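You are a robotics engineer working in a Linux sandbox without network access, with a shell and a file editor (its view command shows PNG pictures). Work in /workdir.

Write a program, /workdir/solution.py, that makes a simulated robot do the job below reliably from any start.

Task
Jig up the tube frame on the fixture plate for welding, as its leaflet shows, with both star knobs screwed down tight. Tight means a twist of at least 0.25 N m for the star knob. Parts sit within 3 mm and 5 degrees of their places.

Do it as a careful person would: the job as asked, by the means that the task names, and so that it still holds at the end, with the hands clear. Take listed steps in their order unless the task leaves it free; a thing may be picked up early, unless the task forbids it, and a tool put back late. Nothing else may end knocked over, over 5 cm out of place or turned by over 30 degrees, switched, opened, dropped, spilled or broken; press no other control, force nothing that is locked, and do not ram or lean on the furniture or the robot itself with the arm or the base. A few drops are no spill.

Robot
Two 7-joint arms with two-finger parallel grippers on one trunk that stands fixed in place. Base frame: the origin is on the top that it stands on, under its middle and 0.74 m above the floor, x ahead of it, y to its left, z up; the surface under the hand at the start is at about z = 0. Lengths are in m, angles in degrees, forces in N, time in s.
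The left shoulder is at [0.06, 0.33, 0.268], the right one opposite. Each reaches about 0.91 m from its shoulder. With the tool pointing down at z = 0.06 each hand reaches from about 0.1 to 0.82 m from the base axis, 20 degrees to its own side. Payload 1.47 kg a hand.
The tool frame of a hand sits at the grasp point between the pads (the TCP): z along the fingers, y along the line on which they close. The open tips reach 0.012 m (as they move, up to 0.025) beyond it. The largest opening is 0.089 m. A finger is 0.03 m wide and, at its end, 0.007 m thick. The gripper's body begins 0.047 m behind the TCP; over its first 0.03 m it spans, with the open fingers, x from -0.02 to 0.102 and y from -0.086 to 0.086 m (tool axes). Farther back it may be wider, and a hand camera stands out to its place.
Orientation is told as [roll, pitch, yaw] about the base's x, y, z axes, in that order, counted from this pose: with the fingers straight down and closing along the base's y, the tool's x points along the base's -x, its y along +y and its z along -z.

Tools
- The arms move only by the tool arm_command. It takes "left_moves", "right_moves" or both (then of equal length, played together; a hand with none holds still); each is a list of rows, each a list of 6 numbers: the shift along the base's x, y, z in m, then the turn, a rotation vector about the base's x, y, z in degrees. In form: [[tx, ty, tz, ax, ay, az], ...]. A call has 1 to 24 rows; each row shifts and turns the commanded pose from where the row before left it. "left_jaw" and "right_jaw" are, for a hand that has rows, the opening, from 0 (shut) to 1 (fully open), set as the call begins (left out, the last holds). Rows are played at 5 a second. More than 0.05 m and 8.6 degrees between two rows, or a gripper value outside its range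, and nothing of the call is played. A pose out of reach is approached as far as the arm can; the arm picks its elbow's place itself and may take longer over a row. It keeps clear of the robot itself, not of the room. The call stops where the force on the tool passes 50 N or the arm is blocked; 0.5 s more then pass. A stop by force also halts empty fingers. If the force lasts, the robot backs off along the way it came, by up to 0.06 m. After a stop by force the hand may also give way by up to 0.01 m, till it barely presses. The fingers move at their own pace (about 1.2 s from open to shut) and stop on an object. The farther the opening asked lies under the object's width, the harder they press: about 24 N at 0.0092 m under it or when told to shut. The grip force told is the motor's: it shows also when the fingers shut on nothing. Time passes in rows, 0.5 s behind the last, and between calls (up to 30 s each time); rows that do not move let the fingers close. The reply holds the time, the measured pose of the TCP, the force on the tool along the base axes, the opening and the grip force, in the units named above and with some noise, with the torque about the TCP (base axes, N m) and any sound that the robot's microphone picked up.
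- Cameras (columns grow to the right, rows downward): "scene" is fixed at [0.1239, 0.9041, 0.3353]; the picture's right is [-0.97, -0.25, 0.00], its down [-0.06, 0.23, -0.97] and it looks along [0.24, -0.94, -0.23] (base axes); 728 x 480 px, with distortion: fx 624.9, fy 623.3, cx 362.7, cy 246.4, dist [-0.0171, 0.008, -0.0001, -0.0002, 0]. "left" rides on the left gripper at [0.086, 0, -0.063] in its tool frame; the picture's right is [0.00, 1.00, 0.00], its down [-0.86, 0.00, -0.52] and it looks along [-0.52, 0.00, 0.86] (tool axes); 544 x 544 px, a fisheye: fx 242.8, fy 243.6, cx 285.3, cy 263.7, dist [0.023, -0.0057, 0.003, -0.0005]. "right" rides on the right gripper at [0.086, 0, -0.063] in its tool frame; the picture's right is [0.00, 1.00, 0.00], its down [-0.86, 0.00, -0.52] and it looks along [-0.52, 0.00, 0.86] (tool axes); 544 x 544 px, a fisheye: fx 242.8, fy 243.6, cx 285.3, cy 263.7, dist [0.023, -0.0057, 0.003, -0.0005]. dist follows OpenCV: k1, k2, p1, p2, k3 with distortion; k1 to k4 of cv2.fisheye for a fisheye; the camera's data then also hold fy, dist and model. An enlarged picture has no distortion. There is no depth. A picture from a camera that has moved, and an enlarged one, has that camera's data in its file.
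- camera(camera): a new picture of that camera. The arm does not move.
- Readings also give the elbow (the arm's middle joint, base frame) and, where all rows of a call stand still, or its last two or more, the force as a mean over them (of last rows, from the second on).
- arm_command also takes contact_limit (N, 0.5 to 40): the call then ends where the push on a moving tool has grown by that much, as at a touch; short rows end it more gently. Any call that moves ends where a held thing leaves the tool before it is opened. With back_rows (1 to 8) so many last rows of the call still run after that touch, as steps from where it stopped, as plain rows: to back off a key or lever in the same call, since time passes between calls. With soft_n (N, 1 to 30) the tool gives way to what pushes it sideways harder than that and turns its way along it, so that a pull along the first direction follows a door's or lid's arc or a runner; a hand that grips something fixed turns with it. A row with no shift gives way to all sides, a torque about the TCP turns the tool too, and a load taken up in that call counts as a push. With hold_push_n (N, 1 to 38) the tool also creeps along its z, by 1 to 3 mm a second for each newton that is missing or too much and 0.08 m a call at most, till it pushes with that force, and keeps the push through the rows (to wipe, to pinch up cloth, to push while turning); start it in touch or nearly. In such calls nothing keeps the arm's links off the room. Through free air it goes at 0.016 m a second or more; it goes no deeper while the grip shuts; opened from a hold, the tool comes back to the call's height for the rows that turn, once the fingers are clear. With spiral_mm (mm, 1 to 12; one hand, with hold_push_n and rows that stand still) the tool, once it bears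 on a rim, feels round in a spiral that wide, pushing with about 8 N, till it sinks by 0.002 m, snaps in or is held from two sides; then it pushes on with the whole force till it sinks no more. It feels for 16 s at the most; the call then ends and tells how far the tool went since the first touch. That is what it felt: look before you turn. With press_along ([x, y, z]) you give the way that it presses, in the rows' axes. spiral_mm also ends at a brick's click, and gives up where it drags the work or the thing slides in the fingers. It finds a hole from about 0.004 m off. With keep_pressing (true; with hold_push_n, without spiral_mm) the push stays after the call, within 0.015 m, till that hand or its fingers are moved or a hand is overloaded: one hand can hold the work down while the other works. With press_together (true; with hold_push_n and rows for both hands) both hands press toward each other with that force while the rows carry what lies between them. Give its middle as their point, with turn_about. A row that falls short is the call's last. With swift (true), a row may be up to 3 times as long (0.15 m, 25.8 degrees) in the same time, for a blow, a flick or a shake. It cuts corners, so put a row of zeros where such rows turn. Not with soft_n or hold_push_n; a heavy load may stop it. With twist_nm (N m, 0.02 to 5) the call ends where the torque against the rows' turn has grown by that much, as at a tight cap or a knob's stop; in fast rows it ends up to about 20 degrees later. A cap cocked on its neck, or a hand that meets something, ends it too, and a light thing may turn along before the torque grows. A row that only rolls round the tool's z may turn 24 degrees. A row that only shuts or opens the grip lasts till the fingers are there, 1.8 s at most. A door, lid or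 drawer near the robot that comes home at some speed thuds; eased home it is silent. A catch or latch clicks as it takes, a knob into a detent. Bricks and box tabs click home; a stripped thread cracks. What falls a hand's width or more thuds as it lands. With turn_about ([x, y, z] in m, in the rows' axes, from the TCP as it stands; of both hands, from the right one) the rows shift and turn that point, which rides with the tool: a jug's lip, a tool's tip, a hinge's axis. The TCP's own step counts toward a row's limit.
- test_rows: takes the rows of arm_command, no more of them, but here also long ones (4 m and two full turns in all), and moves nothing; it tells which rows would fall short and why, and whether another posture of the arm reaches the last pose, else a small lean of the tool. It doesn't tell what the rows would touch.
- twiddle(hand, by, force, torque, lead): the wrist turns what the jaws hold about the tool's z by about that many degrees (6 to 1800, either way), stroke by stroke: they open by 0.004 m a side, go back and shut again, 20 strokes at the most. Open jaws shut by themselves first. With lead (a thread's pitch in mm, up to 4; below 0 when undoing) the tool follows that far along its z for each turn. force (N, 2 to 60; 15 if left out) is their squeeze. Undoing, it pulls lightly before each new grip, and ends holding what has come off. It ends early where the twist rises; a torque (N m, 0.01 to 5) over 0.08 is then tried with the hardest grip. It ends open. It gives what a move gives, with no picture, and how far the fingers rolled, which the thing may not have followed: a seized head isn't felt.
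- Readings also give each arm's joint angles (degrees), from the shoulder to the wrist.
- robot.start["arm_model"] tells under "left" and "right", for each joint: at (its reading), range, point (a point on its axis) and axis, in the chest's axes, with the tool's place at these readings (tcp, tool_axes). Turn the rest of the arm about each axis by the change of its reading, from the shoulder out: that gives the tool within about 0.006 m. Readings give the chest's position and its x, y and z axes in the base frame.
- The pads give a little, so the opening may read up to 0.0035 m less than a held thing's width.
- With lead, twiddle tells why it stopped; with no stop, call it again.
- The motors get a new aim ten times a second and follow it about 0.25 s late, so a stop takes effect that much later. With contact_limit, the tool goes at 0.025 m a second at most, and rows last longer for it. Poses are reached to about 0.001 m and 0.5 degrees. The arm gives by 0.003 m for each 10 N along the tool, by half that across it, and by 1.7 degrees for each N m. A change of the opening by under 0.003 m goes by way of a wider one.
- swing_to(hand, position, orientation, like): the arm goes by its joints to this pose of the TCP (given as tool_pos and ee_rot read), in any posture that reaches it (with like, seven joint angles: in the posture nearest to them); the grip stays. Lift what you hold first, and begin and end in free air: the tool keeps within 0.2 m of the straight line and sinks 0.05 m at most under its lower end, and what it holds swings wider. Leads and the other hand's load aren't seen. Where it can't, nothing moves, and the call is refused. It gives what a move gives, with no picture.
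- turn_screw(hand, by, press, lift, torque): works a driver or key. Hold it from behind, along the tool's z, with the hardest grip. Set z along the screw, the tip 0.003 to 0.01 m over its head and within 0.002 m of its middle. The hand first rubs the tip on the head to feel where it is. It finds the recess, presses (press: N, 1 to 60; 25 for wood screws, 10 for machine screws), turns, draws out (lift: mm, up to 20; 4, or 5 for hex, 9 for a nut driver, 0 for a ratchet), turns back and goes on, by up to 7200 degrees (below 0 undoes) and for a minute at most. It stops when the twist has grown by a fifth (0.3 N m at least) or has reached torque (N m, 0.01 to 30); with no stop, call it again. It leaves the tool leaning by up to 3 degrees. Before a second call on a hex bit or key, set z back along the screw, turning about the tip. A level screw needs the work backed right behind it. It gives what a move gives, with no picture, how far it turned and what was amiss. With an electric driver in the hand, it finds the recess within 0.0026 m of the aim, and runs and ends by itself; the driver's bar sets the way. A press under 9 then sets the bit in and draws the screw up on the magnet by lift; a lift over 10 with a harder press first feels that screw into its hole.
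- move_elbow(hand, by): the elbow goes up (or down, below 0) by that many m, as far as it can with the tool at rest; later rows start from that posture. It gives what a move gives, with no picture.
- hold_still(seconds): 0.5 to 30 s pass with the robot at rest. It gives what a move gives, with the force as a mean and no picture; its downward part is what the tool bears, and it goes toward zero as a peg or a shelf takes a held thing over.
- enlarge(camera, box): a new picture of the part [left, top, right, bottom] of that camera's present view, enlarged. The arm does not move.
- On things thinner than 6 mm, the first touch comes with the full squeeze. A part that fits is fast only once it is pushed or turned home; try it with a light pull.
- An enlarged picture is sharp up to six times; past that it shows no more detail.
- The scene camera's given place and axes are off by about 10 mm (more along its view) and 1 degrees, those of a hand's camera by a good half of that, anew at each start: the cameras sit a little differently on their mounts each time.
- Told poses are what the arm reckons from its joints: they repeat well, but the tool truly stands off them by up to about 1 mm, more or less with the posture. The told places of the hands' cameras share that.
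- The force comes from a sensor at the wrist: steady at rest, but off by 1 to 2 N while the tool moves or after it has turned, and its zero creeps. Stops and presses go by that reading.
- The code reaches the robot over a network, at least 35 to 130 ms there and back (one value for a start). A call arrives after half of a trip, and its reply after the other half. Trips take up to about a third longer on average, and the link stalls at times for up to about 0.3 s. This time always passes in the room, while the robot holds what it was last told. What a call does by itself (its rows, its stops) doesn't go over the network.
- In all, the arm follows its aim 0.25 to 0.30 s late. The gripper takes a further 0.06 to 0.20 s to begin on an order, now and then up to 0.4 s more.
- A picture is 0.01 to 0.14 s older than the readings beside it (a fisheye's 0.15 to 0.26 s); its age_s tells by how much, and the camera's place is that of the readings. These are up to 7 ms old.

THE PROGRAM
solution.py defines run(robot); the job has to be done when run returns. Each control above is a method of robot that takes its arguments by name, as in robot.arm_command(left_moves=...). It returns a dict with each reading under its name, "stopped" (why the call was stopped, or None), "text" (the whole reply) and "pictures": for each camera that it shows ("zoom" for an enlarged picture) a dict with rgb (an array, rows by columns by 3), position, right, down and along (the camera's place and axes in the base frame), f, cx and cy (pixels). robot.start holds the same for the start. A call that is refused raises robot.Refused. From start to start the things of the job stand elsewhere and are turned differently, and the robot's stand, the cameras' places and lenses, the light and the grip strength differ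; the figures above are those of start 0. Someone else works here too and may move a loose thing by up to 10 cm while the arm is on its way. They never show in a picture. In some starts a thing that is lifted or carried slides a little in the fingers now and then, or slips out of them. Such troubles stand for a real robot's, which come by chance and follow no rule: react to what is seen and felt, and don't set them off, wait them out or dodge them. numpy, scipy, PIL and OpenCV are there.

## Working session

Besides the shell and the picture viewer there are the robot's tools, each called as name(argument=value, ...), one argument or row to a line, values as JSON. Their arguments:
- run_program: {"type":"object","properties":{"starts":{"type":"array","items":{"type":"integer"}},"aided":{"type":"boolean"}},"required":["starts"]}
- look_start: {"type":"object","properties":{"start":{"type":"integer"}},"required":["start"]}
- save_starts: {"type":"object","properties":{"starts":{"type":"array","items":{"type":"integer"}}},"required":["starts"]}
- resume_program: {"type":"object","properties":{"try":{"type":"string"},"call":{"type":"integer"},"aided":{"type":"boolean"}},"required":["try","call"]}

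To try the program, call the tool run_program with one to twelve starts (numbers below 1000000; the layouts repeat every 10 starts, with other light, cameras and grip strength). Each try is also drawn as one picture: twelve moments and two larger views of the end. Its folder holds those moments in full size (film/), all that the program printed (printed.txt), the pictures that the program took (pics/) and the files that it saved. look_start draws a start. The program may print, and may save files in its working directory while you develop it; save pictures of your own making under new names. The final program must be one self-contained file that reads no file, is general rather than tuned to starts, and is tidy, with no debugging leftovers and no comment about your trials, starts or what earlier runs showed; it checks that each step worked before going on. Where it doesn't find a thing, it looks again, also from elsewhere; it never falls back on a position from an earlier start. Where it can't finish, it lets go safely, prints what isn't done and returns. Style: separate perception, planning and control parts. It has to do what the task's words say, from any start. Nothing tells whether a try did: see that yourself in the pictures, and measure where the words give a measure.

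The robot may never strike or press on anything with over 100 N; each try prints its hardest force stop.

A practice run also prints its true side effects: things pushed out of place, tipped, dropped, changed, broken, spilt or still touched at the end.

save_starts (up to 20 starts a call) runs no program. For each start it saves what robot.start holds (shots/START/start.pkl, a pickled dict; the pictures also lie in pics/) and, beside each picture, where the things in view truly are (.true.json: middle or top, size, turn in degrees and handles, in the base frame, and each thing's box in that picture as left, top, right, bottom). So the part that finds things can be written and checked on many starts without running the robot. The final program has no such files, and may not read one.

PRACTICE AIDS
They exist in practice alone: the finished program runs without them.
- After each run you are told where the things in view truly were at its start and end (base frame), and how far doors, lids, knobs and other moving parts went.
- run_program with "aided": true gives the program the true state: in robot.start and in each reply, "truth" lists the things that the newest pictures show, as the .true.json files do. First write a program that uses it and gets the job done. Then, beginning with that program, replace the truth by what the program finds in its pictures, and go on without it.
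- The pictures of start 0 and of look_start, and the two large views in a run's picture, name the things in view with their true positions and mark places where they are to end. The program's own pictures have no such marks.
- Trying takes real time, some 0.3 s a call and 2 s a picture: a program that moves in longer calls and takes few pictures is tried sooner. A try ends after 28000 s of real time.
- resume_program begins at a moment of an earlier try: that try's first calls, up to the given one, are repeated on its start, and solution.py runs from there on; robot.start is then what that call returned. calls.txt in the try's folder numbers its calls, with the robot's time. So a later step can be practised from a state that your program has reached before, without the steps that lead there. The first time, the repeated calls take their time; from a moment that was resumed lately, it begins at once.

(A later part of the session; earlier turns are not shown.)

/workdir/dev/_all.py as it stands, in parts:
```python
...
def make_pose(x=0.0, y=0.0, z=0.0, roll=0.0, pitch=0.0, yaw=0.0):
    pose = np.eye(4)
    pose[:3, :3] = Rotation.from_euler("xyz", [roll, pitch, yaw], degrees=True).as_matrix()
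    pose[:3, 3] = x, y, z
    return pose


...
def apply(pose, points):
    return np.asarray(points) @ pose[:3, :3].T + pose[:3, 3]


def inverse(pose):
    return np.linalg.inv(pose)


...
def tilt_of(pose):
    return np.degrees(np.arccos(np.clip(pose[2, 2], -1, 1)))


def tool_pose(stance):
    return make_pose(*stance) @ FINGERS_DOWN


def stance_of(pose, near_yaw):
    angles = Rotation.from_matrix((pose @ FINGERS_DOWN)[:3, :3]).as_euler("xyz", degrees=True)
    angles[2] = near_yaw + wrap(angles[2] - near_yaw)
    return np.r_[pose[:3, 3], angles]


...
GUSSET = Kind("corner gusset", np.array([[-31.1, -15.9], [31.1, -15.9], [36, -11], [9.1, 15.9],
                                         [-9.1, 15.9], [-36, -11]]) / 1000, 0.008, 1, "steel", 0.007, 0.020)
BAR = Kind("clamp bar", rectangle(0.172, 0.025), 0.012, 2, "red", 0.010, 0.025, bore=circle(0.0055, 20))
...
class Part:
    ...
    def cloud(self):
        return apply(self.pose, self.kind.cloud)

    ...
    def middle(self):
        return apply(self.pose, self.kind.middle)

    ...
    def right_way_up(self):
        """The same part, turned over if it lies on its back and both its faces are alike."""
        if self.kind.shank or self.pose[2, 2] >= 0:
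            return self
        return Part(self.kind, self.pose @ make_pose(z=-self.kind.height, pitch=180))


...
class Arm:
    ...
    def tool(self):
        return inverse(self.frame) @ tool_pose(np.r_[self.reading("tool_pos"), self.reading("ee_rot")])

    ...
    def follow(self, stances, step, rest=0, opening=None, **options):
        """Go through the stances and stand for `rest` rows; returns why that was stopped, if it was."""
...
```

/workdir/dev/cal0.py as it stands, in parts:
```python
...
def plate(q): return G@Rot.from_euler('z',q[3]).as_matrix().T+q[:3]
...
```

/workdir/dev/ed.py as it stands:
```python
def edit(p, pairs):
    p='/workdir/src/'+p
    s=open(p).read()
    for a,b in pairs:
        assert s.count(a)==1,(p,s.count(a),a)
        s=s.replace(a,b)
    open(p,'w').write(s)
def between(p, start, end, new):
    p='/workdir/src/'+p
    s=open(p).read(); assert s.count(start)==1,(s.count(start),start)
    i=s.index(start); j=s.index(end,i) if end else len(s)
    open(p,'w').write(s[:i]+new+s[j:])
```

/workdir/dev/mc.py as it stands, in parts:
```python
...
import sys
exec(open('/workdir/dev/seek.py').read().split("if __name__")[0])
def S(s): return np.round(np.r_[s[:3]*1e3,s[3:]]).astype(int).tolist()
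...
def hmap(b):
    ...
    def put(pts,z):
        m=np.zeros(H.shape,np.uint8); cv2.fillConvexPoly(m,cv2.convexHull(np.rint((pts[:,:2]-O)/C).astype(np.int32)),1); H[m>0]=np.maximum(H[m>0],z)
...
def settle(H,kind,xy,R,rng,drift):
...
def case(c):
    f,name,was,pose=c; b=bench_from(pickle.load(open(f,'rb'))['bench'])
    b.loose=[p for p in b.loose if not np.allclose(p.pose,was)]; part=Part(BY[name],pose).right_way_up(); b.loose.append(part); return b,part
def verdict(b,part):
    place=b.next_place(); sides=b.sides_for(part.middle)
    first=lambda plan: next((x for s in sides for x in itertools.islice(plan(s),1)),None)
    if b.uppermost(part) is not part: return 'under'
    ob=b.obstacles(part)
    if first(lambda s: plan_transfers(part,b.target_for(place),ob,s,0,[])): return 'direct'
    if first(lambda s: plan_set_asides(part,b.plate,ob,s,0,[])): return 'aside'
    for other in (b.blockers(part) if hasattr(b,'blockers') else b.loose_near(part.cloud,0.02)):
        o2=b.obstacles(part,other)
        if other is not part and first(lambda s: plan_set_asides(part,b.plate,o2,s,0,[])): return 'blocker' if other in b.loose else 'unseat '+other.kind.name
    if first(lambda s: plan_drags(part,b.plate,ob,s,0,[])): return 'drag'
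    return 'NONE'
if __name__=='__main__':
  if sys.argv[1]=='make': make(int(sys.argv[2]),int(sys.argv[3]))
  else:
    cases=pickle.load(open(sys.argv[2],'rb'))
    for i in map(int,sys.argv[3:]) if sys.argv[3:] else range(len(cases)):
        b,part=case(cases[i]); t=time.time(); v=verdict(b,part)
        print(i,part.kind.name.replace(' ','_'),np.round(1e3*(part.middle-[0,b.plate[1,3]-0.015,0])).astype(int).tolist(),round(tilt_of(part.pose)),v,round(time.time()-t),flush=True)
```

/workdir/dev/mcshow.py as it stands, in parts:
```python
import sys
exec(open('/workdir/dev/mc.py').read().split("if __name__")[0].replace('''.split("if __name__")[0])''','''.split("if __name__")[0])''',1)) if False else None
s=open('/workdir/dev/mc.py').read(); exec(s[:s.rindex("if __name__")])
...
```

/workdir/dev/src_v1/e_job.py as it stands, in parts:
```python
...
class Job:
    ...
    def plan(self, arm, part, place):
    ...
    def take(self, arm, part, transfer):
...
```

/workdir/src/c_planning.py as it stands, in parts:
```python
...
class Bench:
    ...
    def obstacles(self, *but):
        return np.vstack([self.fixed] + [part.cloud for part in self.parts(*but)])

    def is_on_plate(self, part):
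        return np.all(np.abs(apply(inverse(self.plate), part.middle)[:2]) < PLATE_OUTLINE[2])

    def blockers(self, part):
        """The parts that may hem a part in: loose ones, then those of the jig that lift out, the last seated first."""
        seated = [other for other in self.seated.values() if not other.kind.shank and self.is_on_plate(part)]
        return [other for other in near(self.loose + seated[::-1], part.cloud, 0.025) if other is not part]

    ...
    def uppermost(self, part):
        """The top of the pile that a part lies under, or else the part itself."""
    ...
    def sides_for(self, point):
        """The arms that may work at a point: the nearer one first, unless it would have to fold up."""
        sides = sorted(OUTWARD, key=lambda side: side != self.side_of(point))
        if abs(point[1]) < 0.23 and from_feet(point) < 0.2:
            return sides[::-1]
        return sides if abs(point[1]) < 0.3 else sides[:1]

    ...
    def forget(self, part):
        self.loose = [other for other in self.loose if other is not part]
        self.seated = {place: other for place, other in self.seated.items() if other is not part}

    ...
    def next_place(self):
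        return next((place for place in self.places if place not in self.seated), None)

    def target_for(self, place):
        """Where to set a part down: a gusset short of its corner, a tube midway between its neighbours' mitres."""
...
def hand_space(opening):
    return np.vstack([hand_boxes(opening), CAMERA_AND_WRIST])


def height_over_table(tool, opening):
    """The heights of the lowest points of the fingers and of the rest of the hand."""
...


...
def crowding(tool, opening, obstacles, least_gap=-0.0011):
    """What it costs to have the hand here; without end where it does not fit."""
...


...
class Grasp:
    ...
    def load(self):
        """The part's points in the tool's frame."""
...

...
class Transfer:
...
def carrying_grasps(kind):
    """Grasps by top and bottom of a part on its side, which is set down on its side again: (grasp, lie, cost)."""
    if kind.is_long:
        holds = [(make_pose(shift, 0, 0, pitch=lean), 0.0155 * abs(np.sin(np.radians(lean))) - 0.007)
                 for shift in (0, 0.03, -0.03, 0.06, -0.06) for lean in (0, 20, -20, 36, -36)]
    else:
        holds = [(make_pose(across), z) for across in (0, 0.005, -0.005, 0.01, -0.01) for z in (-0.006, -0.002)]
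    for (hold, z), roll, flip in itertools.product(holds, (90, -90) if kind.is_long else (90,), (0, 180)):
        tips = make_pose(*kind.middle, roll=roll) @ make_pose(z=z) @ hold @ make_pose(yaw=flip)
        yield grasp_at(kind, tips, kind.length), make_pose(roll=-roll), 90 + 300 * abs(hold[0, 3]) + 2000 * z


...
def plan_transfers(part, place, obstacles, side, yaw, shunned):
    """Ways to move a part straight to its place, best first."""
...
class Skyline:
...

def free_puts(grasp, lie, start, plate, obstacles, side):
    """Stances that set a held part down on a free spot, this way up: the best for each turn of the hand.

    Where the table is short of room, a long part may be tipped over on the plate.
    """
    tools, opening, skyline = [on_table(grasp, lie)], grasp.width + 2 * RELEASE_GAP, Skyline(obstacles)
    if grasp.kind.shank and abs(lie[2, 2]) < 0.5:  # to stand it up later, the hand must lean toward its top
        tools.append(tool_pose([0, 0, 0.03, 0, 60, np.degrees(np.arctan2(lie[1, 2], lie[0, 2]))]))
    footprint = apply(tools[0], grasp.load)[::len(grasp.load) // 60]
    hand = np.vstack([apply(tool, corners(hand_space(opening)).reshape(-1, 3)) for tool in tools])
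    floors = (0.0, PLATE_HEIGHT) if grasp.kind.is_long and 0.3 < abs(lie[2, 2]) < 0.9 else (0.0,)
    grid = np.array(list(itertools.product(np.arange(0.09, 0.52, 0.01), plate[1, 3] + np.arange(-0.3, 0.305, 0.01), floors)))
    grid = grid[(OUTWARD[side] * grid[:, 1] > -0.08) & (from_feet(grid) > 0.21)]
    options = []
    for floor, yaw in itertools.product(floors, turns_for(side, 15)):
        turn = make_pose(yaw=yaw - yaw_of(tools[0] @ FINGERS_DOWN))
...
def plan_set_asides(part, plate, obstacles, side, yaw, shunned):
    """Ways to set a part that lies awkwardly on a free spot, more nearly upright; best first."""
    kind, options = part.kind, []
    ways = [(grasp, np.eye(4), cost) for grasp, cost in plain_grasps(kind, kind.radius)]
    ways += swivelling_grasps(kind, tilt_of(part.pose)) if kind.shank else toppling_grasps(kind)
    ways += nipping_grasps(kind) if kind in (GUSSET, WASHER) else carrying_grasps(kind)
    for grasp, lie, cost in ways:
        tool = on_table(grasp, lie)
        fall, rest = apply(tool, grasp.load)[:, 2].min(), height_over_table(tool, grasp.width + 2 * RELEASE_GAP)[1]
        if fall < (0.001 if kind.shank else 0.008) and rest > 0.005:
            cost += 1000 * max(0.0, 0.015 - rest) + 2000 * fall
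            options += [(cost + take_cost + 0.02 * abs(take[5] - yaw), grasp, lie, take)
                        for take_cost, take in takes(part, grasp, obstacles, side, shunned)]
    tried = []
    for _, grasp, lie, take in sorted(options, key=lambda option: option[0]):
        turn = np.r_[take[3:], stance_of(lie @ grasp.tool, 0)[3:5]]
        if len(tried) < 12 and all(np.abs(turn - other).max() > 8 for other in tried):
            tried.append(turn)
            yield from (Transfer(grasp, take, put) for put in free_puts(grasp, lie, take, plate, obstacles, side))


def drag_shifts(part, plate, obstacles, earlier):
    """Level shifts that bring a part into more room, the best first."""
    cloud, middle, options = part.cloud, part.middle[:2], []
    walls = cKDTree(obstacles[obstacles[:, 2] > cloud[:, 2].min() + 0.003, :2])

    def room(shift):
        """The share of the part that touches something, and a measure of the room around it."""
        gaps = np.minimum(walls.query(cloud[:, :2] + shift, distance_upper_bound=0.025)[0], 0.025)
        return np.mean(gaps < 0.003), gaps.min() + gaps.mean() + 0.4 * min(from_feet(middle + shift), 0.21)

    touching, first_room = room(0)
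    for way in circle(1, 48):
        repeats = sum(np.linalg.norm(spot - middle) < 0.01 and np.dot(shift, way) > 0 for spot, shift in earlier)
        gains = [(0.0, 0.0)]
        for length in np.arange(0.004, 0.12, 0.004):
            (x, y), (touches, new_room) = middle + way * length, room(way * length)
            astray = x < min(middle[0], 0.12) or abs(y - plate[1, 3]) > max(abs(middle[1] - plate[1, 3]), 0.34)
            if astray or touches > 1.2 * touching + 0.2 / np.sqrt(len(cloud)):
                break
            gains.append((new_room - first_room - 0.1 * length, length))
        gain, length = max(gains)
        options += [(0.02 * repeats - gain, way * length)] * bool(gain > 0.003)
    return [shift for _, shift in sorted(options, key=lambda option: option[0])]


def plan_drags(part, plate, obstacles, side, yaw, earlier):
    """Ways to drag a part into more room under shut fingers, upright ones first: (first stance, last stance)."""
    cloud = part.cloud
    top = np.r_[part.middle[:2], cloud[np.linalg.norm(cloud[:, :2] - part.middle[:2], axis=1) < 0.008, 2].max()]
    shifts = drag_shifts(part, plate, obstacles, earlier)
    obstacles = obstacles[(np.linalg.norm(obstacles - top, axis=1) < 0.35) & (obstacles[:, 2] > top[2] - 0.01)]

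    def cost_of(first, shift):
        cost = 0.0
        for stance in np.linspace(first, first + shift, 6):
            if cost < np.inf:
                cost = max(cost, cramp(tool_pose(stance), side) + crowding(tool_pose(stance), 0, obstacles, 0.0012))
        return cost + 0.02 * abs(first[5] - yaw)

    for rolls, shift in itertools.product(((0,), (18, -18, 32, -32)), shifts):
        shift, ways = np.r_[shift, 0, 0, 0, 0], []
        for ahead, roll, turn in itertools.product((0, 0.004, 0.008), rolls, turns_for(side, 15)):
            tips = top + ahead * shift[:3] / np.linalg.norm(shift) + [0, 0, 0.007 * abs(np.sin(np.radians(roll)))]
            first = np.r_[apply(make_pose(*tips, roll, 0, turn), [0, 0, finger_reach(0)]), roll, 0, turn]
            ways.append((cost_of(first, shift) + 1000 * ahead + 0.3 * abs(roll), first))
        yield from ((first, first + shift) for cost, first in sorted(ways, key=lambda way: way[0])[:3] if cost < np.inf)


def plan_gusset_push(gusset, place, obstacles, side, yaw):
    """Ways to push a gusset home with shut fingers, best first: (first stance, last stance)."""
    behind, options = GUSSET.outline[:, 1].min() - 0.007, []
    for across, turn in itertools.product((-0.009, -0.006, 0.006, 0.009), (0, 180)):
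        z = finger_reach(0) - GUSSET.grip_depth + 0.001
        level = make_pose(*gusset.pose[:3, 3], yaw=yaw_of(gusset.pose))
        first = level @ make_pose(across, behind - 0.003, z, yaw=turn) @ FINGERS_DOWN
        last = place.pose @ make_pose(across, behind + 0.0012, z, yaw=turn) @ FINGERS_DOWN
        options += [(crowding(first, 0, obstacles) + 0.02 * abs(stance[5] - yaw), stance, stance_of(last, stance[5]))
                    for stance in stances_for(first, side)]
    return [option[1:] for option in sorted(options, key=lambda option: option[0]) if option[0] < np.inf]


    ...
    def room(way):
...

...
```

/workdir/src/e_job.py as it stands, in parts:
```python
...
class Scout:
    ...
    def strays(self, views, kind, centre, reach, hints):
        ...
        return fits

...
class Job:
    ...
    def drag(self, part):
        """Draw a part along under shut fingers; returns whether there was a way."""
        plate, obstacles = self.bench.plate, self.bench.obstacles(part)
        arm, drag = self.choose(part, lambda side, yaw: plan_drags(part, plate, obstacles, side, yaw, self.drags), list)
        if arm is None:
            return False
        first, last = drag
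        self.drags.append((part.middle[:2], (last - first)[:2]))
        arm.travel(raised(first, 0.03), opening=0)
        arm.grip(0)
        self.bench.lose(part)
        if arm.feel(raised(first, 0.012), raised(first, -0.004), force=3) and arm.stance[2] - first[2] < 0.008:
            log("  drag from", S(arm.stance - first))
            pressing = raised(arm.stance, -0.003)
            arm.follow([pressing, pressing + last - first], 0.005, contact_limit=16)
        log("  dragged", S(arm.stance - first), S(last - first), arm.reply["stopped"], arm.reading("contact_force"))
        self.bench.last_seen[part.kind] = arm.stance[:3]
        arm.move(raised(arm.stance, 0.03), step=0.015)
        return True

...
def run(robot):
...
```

```bash
cd /workdir; python3 - <<'E'
exec(open('/workdir/dev/ed.py').read())
edit('c_planning.py',[
('''        """The parts that may hem a part in: loose ones, then those of the jig that lift out, the last seated first."""
        seated = [other for other in self.seated.values() if not other.kind.shank and self.is_on_plate(part)]
''','''        """The parts that may hem a part in: loose ones, then seated ones that lift out easily, the last first."""
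        seated = [other for other in self.seated.values() if other.kind in (GUSSET, BAR) and self.is_on_plate(part)]
'''),
("for z in (-0.006, -0.002)]","for z in (-0.006, -0.002, 0.002)]"),
('''def free_puts(grasp, lie, start, plate, obstacles, side):
    """Stances that set a held part down on a free spot, this way up: the best for each turn of the hand.

    Where the table is short of room, a long part may be tipped over on the plate.
    """''','''def free_puts(grasp, lie, start, plate, obstacles, side, to_stand_up=False):
    """Stances that set a held part down on a free spot, this way up: the best for each turn of the hand.

    Where the table is short of room, a long part may be tipped over on the plate.
    """'''),
('''    if grasp.kind.shank and abs(lie[2, 2]) < 0.5:  # to stand it up later, the hand must lean toward its top
''','''    if to_stand_up:  # for that, the hand will have to lean toward the part's top
'''),
('''        turn = np.r_[take[3:], stance_of(lie @ grasp.tool, 0)[3:5]]
        if len(tried) < 12 and all(np.abs(turn - other).max() > 8 for other in tried):
            tried.append(turn)
            yield from (Transfer(grasp, take, put) for put in free_puts(grasp, lie, take, plate, obstacles, side))
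''','''        manner = np.r_[300 * take[:3], take[3:], stance_of(lie @ grasp.tool, 0)[3:5]]
        if len(tried) < 16 and all(np.abs(manner - other).max() > 8 for other in tried):
            tried.append(manner)
            puts = free_puts(grasp, lie, take, plate, obstacles, side, kind.shank and abs(lie[2, 2]) < 0.5)
            if not puts and tilt_of(part.pose) > 110:
                puts = free_puts(grasp, lie, take, plate, obstacles, side)
            yield from (Transfer(grasp, take, put) for put in puts)
'''),
('''    """Level shifts that bring a part into more room, the best first."""''',
 '''    """Level shifts that bring a part into more room, the best first; then those that may at least unsettle it."""'''),
('''        gains = [(0.0, 0.0)]
        for length in np.arange(0.004, 0.12, 0.004):
            (x, y), (touches, new_room) = middle + way * length, room(way * length)
            astray = x < min(middle[0], 0.12) or abs(y - plate[1, 3]) > max(abs(middle[1] - plate[1, 3]), 0.34)
            if astray or touches > 1.2 * touching + 0.2 / np.sqrt(len(cloud)):
                break
            gains.append((new_room - first_room - 0.1 * length, length))
        gain, length = max(gains)
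        options += [(0.02 * repeats - gain, way * length)] * bool(gain > 0.003)
''','''        gains = [(0.0, 0.0)]
        for length in np.arange(0.004, 0.16, 0.004):
            touches, new_room = room(way * length)
            if strays(way * length) or touches > 1.2 * touching + 0.2 / np.sqrt(len(cloud)):
                break
            gains.append((new_room - first_room - 0.1 * length, length))
        gain, length = max(gains)
        if gain > 0.003:
            options.append((0.1 * repeats - gain, way * length))
        elif not strays(way * 0.03):
            options.append((0.1 * repeats + 0.11 + 0.1 * room(way * 0.015)[0], way * 0.03))
'''),
('''    touching, first_room = room(0)
''','''    def strays(shift):
        x, y = middle + shift
        return x < min(middle[0], 0.12) or abs(y - plate[1, 3]) > max(abs(middle[1] - plate[1, 3]), 0.34)

    touching, first_room = room(0)
'''),
('''    for rolls, shift in itertools.product(((0,), (18, -18, 32, -32)), shifts):
''','''    for shift, rolls in itertools.product(shifts, ((0,), (18, -18, 32, -32))):
'''),
("upright ones first: (first stance, last stance)","best first: (first stance, last stance)"),
])
edit('e_job.py',[("arm.follow([pressing, pressing + last - first], 0.005, contact_limit=16)","arm.follow([pressing, pressing + last - first], 0.003, contact_limit=16)")])
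E
export OMP_NUM_THREADS=1; (python3 dev/mc.py plan dev/mc_1.pkl 57 > /tmp/a1.txt 2>&1;python3 dev/mc.py plan dev/mc_2.pkl 63 24 10 >> /tmp/a1.txt 2>&1 &); python3 dev/plan.py runs/025_start43/seek_0682.pkl runs/025_start43/seek_0628.pkl runs/025_start45/seek_0378.pkl; sleep 30; cat /tmp/a1.txt
cat > /tmp/t5.py <<'E'
s=open('/workdir/dev/mc.py').read(); exec(s[:s.rindex("if __name__")])
import cProfile,pstats
b,part=case(pickle.load(open(f'/workdir/dev/mc_2.pkl','rb'))[17])
cProfile.run('verdict(b,part)','/tmp/prof'); pstats.Stats('/tmp/prof').sort_stats('cumtime').print_stats(12)
E
python3 /tmp/t5.py | tail -18 | cut -c1-130
```

```text
t43 0682 gusset 26 [359, -222, 15]  drag right 1 [359, -222, 46, 0, 0, 0] [-4, 30] 11
t43 0628 washer 21 [318, -241, 11]  drag right 1 [326, -237, 41, -18, 0, -90] [8, 29] 22
t45 0378 t tube 90 [210, 351, 10]  aside left 1 [242, 300, 35, 0, 0, 122] [318, 333, 30, 54, 0, 120] 0.0118 2
57 stop_pin [343, -149, 12] 90 aside 14
63 stop_pin [372, -57, 57] 180 aside 9
24 corner_gusset [380, -116, 38] 0 drag 10
10 stop_pin [321, -168, 22] 120 drag 31
   Ordered by: cumulative time
   List reduced from 189 to 12 due to restriction <12>

   ncalls  tottime  percall  cumtime  percall filename:lineno(function)
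        1    0.000    0.000   61.837   61.837 {built-in method builtins.exec}
        1    0.000    0.000   61.836   61.836 <string>:1(<module>)
        1    0.000    0.000   61.836   61.836 <string>:60(verdict)
        3    0.000    0.000   61.821   20.607 <string>:62(<lambda>)
        4    0.000    0.000   61.821   15.455 <string>:62(<genexpr>)
        4    0.000    0.000   61.821   15.455 {built-in method builtins.next}
        4    0.006    0.001   61.072   15.268 /workdir/dev/_all.py:1358(plan_set_asides)
      195    0.216    0.001   60.953    0.313 /workdir/dev/_all.py:1272(takes)
     4031   17.215    0.004   58.376    0.014 /workdir/dev/_all.py:1126(clearance)
     3999    0.053    0.000   58.163    0.015 /workdir/dev/_all.py:1138(crowding)
   208021   33.809    0.000   33.809    0.000 {method 'reduce' of 'numpy.ufunc' objects}
    56697    0.093    0.000   22.628    0.000 {method 'max' of 'numpy.ndarray' objects}
```

```bash
cd /workdir; python3 - <<'E'
exec(open('/workdir/dev/ed.py').read())
between('c_planning.py','def clearance(','def crowding(',
'''def clearance(tool, opening, obstacles):
    """The hand's gap to the table and the obstacles, leaving aside what the finger tips at most graze."""
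    tips, rest = height_over_table(tool, opening)
    gap = min(0.02, rest, tips if tips < -0.001 else 1)
    local = tool[:3, :3].T @ obstacles.T - (tool[:3, 3] @ tool[:3, :3])[:, None]
    close = (np.abs(local[0] - 0.022) < 0.103) & (np.abs(local[1]) < 0.115) & (local[2] < 0.045)
    local = local[:, close & (obstacles[:, 2] > min(tips + 0.001, rest - 0.01))]
    for low, high in hand_space(opening)[..., None]:
        if gap > -0.002:
            beyond = np.maximum(low - local, local - high)
            beyond = beyond[:, (beyond[0] < 0.02) & (beyond[1] < 0.02) & (beyond[2] < 0.02)]
            gap = (np.linalg.norm(np.maximum(beyond, 0), axis=0) + np.minimum(beyond.max(0), 0)).min(initial=gap)
    return gap


''')
E
export OMP_NUM_THREADS=1; python3 /tmp/t5.py | tail -14 | cut -c1-130
```

```text
        1    0.000    0.000    9.638    9.638 {built-in method builtins.exec}
        1    0.000    0.000    9.638    9.638 <string>:1(<module>)
        1    0.000    0.000    9.638    9.638 <string>:60(verdict)
        3    0.000    0.000    9.622    3.207 <string>:62(<lambda>)
        4    0.000    0.000    9.622    2.406 <string>:62(<genexpr>)
        4    0.000    0.000    9.622    2.406 {built-in method builtins.next}
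        4    0.005    0.001    9.418    2.355 /workdir/dev/_all.py:1361(plan_set_asides)
      195    0.083    0.000    9.008    0.046 /workdir/dev/_all.py:1275(takes)
     3999    0.102    0.000    7.509    0.002 /workdir/dev/_all.py:1141(crowding)
     4031    6.012    0.001    7.491    0.002 /workdir/dev/_all.py:1126(clearance)
     4632    0.032    0.000    1.234    0.000 /workdir/dev/_all.py:1169(stances_for)
     4080    0.364    0.000    1.079    0.000 /workdir/dev/_all.py:64(stance_of)
```

```bash
cd /workdir; for r in runs/025_*; do echo $r $(stat -c %y $r/state_0036.pkl $r/log.txt $r/film.png 2>/dev/null | cut -c12-19) $(tail -1 $r/calls.txt | cut -c1-20); done
python3 - <<'E'
s=open('/workdir/dev/mc.py').read()
i=s.index("def verdict"); j=s.rindex("if __name__")
s=s[:i]+'''def verdict(b,part):
    place=b.next_place(); out=[]; drags=[]; rng=np.random.default_rng(0); kind=part.kind
    def move(pose,drift):
        nonlocal part
        b.forget(part); com=apply(pose,kind.cloud.mean(0))
        if drift: pose=settle(hmap(b),kind,com[:2],pose[:3,:3],rng,drift)
        part=Part(kind,pose).right_way_up(); b.loose.append(part)
    for _ in range(7):
        sides=b.sides_for(part.middle); ob=b.obstacles(part)
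        first=lambda plan: next((x for s in sides for x in itertools.islice(plan(s),1)),None)
        if b.uppermost(part) is not part: out.append('under'); b.forget(b.uppermost(part)); continue
        if first(lambda s: plan_transfers(part,b.target_for(place),ob,s,0,[])): return ','.join(out+['direct'])
        t=first(lambda s: plan_set_asides(part,b.plate,ob,s,0,[]))
        if t:
            pose=tool_pose(t.put)@inverse(t.grasp.tool); toppled=0.2<abs(pose[2,2])<0.95
            out.append('aside'+('P' if t.put[2]>0.05 and kind.is_long else '')); move(pose,0.02*toppled); continue
        other=next((o for o in b.blockers(part) if first(lambda s: plan_set_asides(part,b.plate,b.obstacles(part,o,b.uppermost(o)),s,0,[]))),None)
        if other:
            other=b.uppermost(other); o2=b.obstacles(other)
            if next((1 for s in b.sides_for(other.middle) for x in itertools.islice(plan_set_asides(other,b.plate,o2,s,0,[]),1)),None):
                out.append('blocker' if other in b.loose else 'unseat'); b.forget(other); continue
        d=first(lambda s: plan_drags(part,b.plate,ob,s,0,drags))
        if not d: return ','.join(out+['NONE'])
        sh=(d[1]-d[0])[:2]; good=abs(np.linalg.norm(sh)-0.03)>1e-6; drags.append((part.middle[:2],sh)); out.append(('drag' if good else 'stir')+('L' if d[0][3] else '')); move(make_pose(*sh)@part.pose,0.01)
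    return ','.join(out+['LOOP'])
'''+s[j:]
open('/workdir/dev/mc.py','w').write(s)
E
export OMP_NUM_THREADS=1; for s in 1 2; do (nohup python3 dev/mc.py plan dev/mc_$s.pkl > /tmp/mc$s.txt 2>&1 &) ; done; sleep 540; wc -l /tmp/mc?.txt;  grep -E "NONE|LOOP|stir|Error" /tmp/mc?.txt | cut -c8-
```

```text
runs/025_start42 16:42:11 17:48:58 00:00:00 1584 2352.3 s test_r
runs/025_start43 16:42:11 17:38:17 00:00:00 1412 2079.7 s arm_co
runs/025_start44 16:42:02 17:45:45 00:00:00 1900 2429.8 s enlarg
runs/025_start45 16:42:12 17:43:13 00:00:00 1900 1952.1 s test_r
runs/025_start46 16:42:13 17:38:17 00:00:00 1770 2242.0 s arm_co
runs/025_start47 16:42:04 17:11:47 00:00:00 892 1485.0 s arm_com
  200 /tmp/mc1.txt
  200 /tmp/mc2.txt
  400 total
1.txt:85 corner_gusset [297, -58, 38] 0 stir,aside,direct 7
1.txt:154 star_knob [355, 183, 18] 90 aside,aside,aside,aside,aside,aside,aside,LOOP 12
2.txt:184 clamp_washer [306, -147, 6] 19 NONE 50
```

```bash
cd /workdir; ls; ls dev; wc -l src/*; cat dev/build.py; cat dev/inject.py
```

```text
dev
pics
runs
shots
solution.py
src
start0
_all.py
a.png
b.png
build.py
cal0.py
common.py
drops.py
dset.py
ed.py
errs5.pkl
finder.py
inject.py
inject2.py
leaf.png
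lg.sh
mc.py
mc_1.pkl
mc_2.pkl
mcshow.py
meas.py
meas2.py
mini.py
mont.py
o1.txt
o2.txt
plan.py
probe_reach.py
seek.py
sheet.py
sheet_left.png
sheet_right.png
sheet_scene.png
src_v1
src_v2
src_v3
srch.py
t1.py
t10.py
t11.py
t12.py
t13.py
t14.py
t15.py
t16.py
t17.py
t2.py
t3.py
t4.py
t5.py
t6.py
t7.py
t8.py
t9.py
tile.py
tubes.py
x5.npy
x_drag.py
x_settle.py
   329 src/a_model.py
   566 src/b_perception.py
   646 src/c_planning.py
   191 src/d_control.py
   520 src/e_job.py
    71 src/z_dev.py
  2323 total
import sys,glob,base64,pickle,ast
src=''.join(open(f).read() for f in sorted(glob.glob('/workdir/src/[a-y]_*.py')))
args=sys.argv[1:]
if 'final' in args:
    drop=set()
    for node in ast.walk(ast.parse(src)):
        if isinstance(node,ast.Expr) and isinstance(node.value,ast.Call) and getattr(node.value.func,'id','')=='log':
            drop|=set(range(node.lineno,node.end_lineno+1))
    src=''.join(l for i,l in enumerate(src.splitlines(True),1) if i not in drop)
else:
    dev=open('/workdir/src/z_dev.py').read()
    for a in args:
        if a.endswith('.pkl'):
            b=open(a,'rb').read(); dev=dev.replace('STATE = None','STATE = %r'%base64.b64encode(b).decode()); print('resume at call',pickle.loads(b)['n'])
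    src+=dev
    for a in args:
        if a.endswith('.py'): src+='\n'+open(a).read()
compile(src,'solution.py','exec'); open('/workdir/solution.py','w').write(src)
def INJECT(robot):
    rng = np.random.default_rng(int(abs(float(np.sum(robot.start["pictures"]["left"]["rgb"][::7, ::7])))) % 100003)
    chosen, count, plain = set(rng.choice(PICK, NDROPS, replace=False).tolist()), [-1], Arm.move
    plain_advance, now = Job.advance, [None]
    def advance(self, place):
        now[0] = self.bench.places.index(place); return plain_advance(self, place)
    Job.advance = advance
    log("INJECT", sorted(chosen))
    def move(self, *stances, step=0.04, rest=0, opening=None):
        if self.load and step == 0.03 and rest == 3 and now[0] in chosen:
            chosen.discard(now[0])
            way = self.waypoints(stances, 0.03, 8.0)
            cost = np.r_[0, np.cumsum([np.linalg.norm((b - a)[:3]) + 0.004 for a, b in zip(way, way[1:])])]
            k = int(np.clip(np.searchsorted(cost, rng.uniform(0.1, 0.9) * cost[-1]), 1, len(way) - 2))
            self.follow(way[1:k + 1], 0.031)
            log("DROP", self.load.kind.name, S(self.stance))
            load, self.load = self.load, None
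            self.follow(way[k + 1:k + 3], 0.031, opening=load.width + 0.008)
            self.load = load; self.grip(0)
        return plain(self, *stances, step=step, rest=rest, opening=opening)
    Arm.move = move
PICK, NDROPS = list(range(18)), 3
CAP, MINUTES = 1900, 70
```

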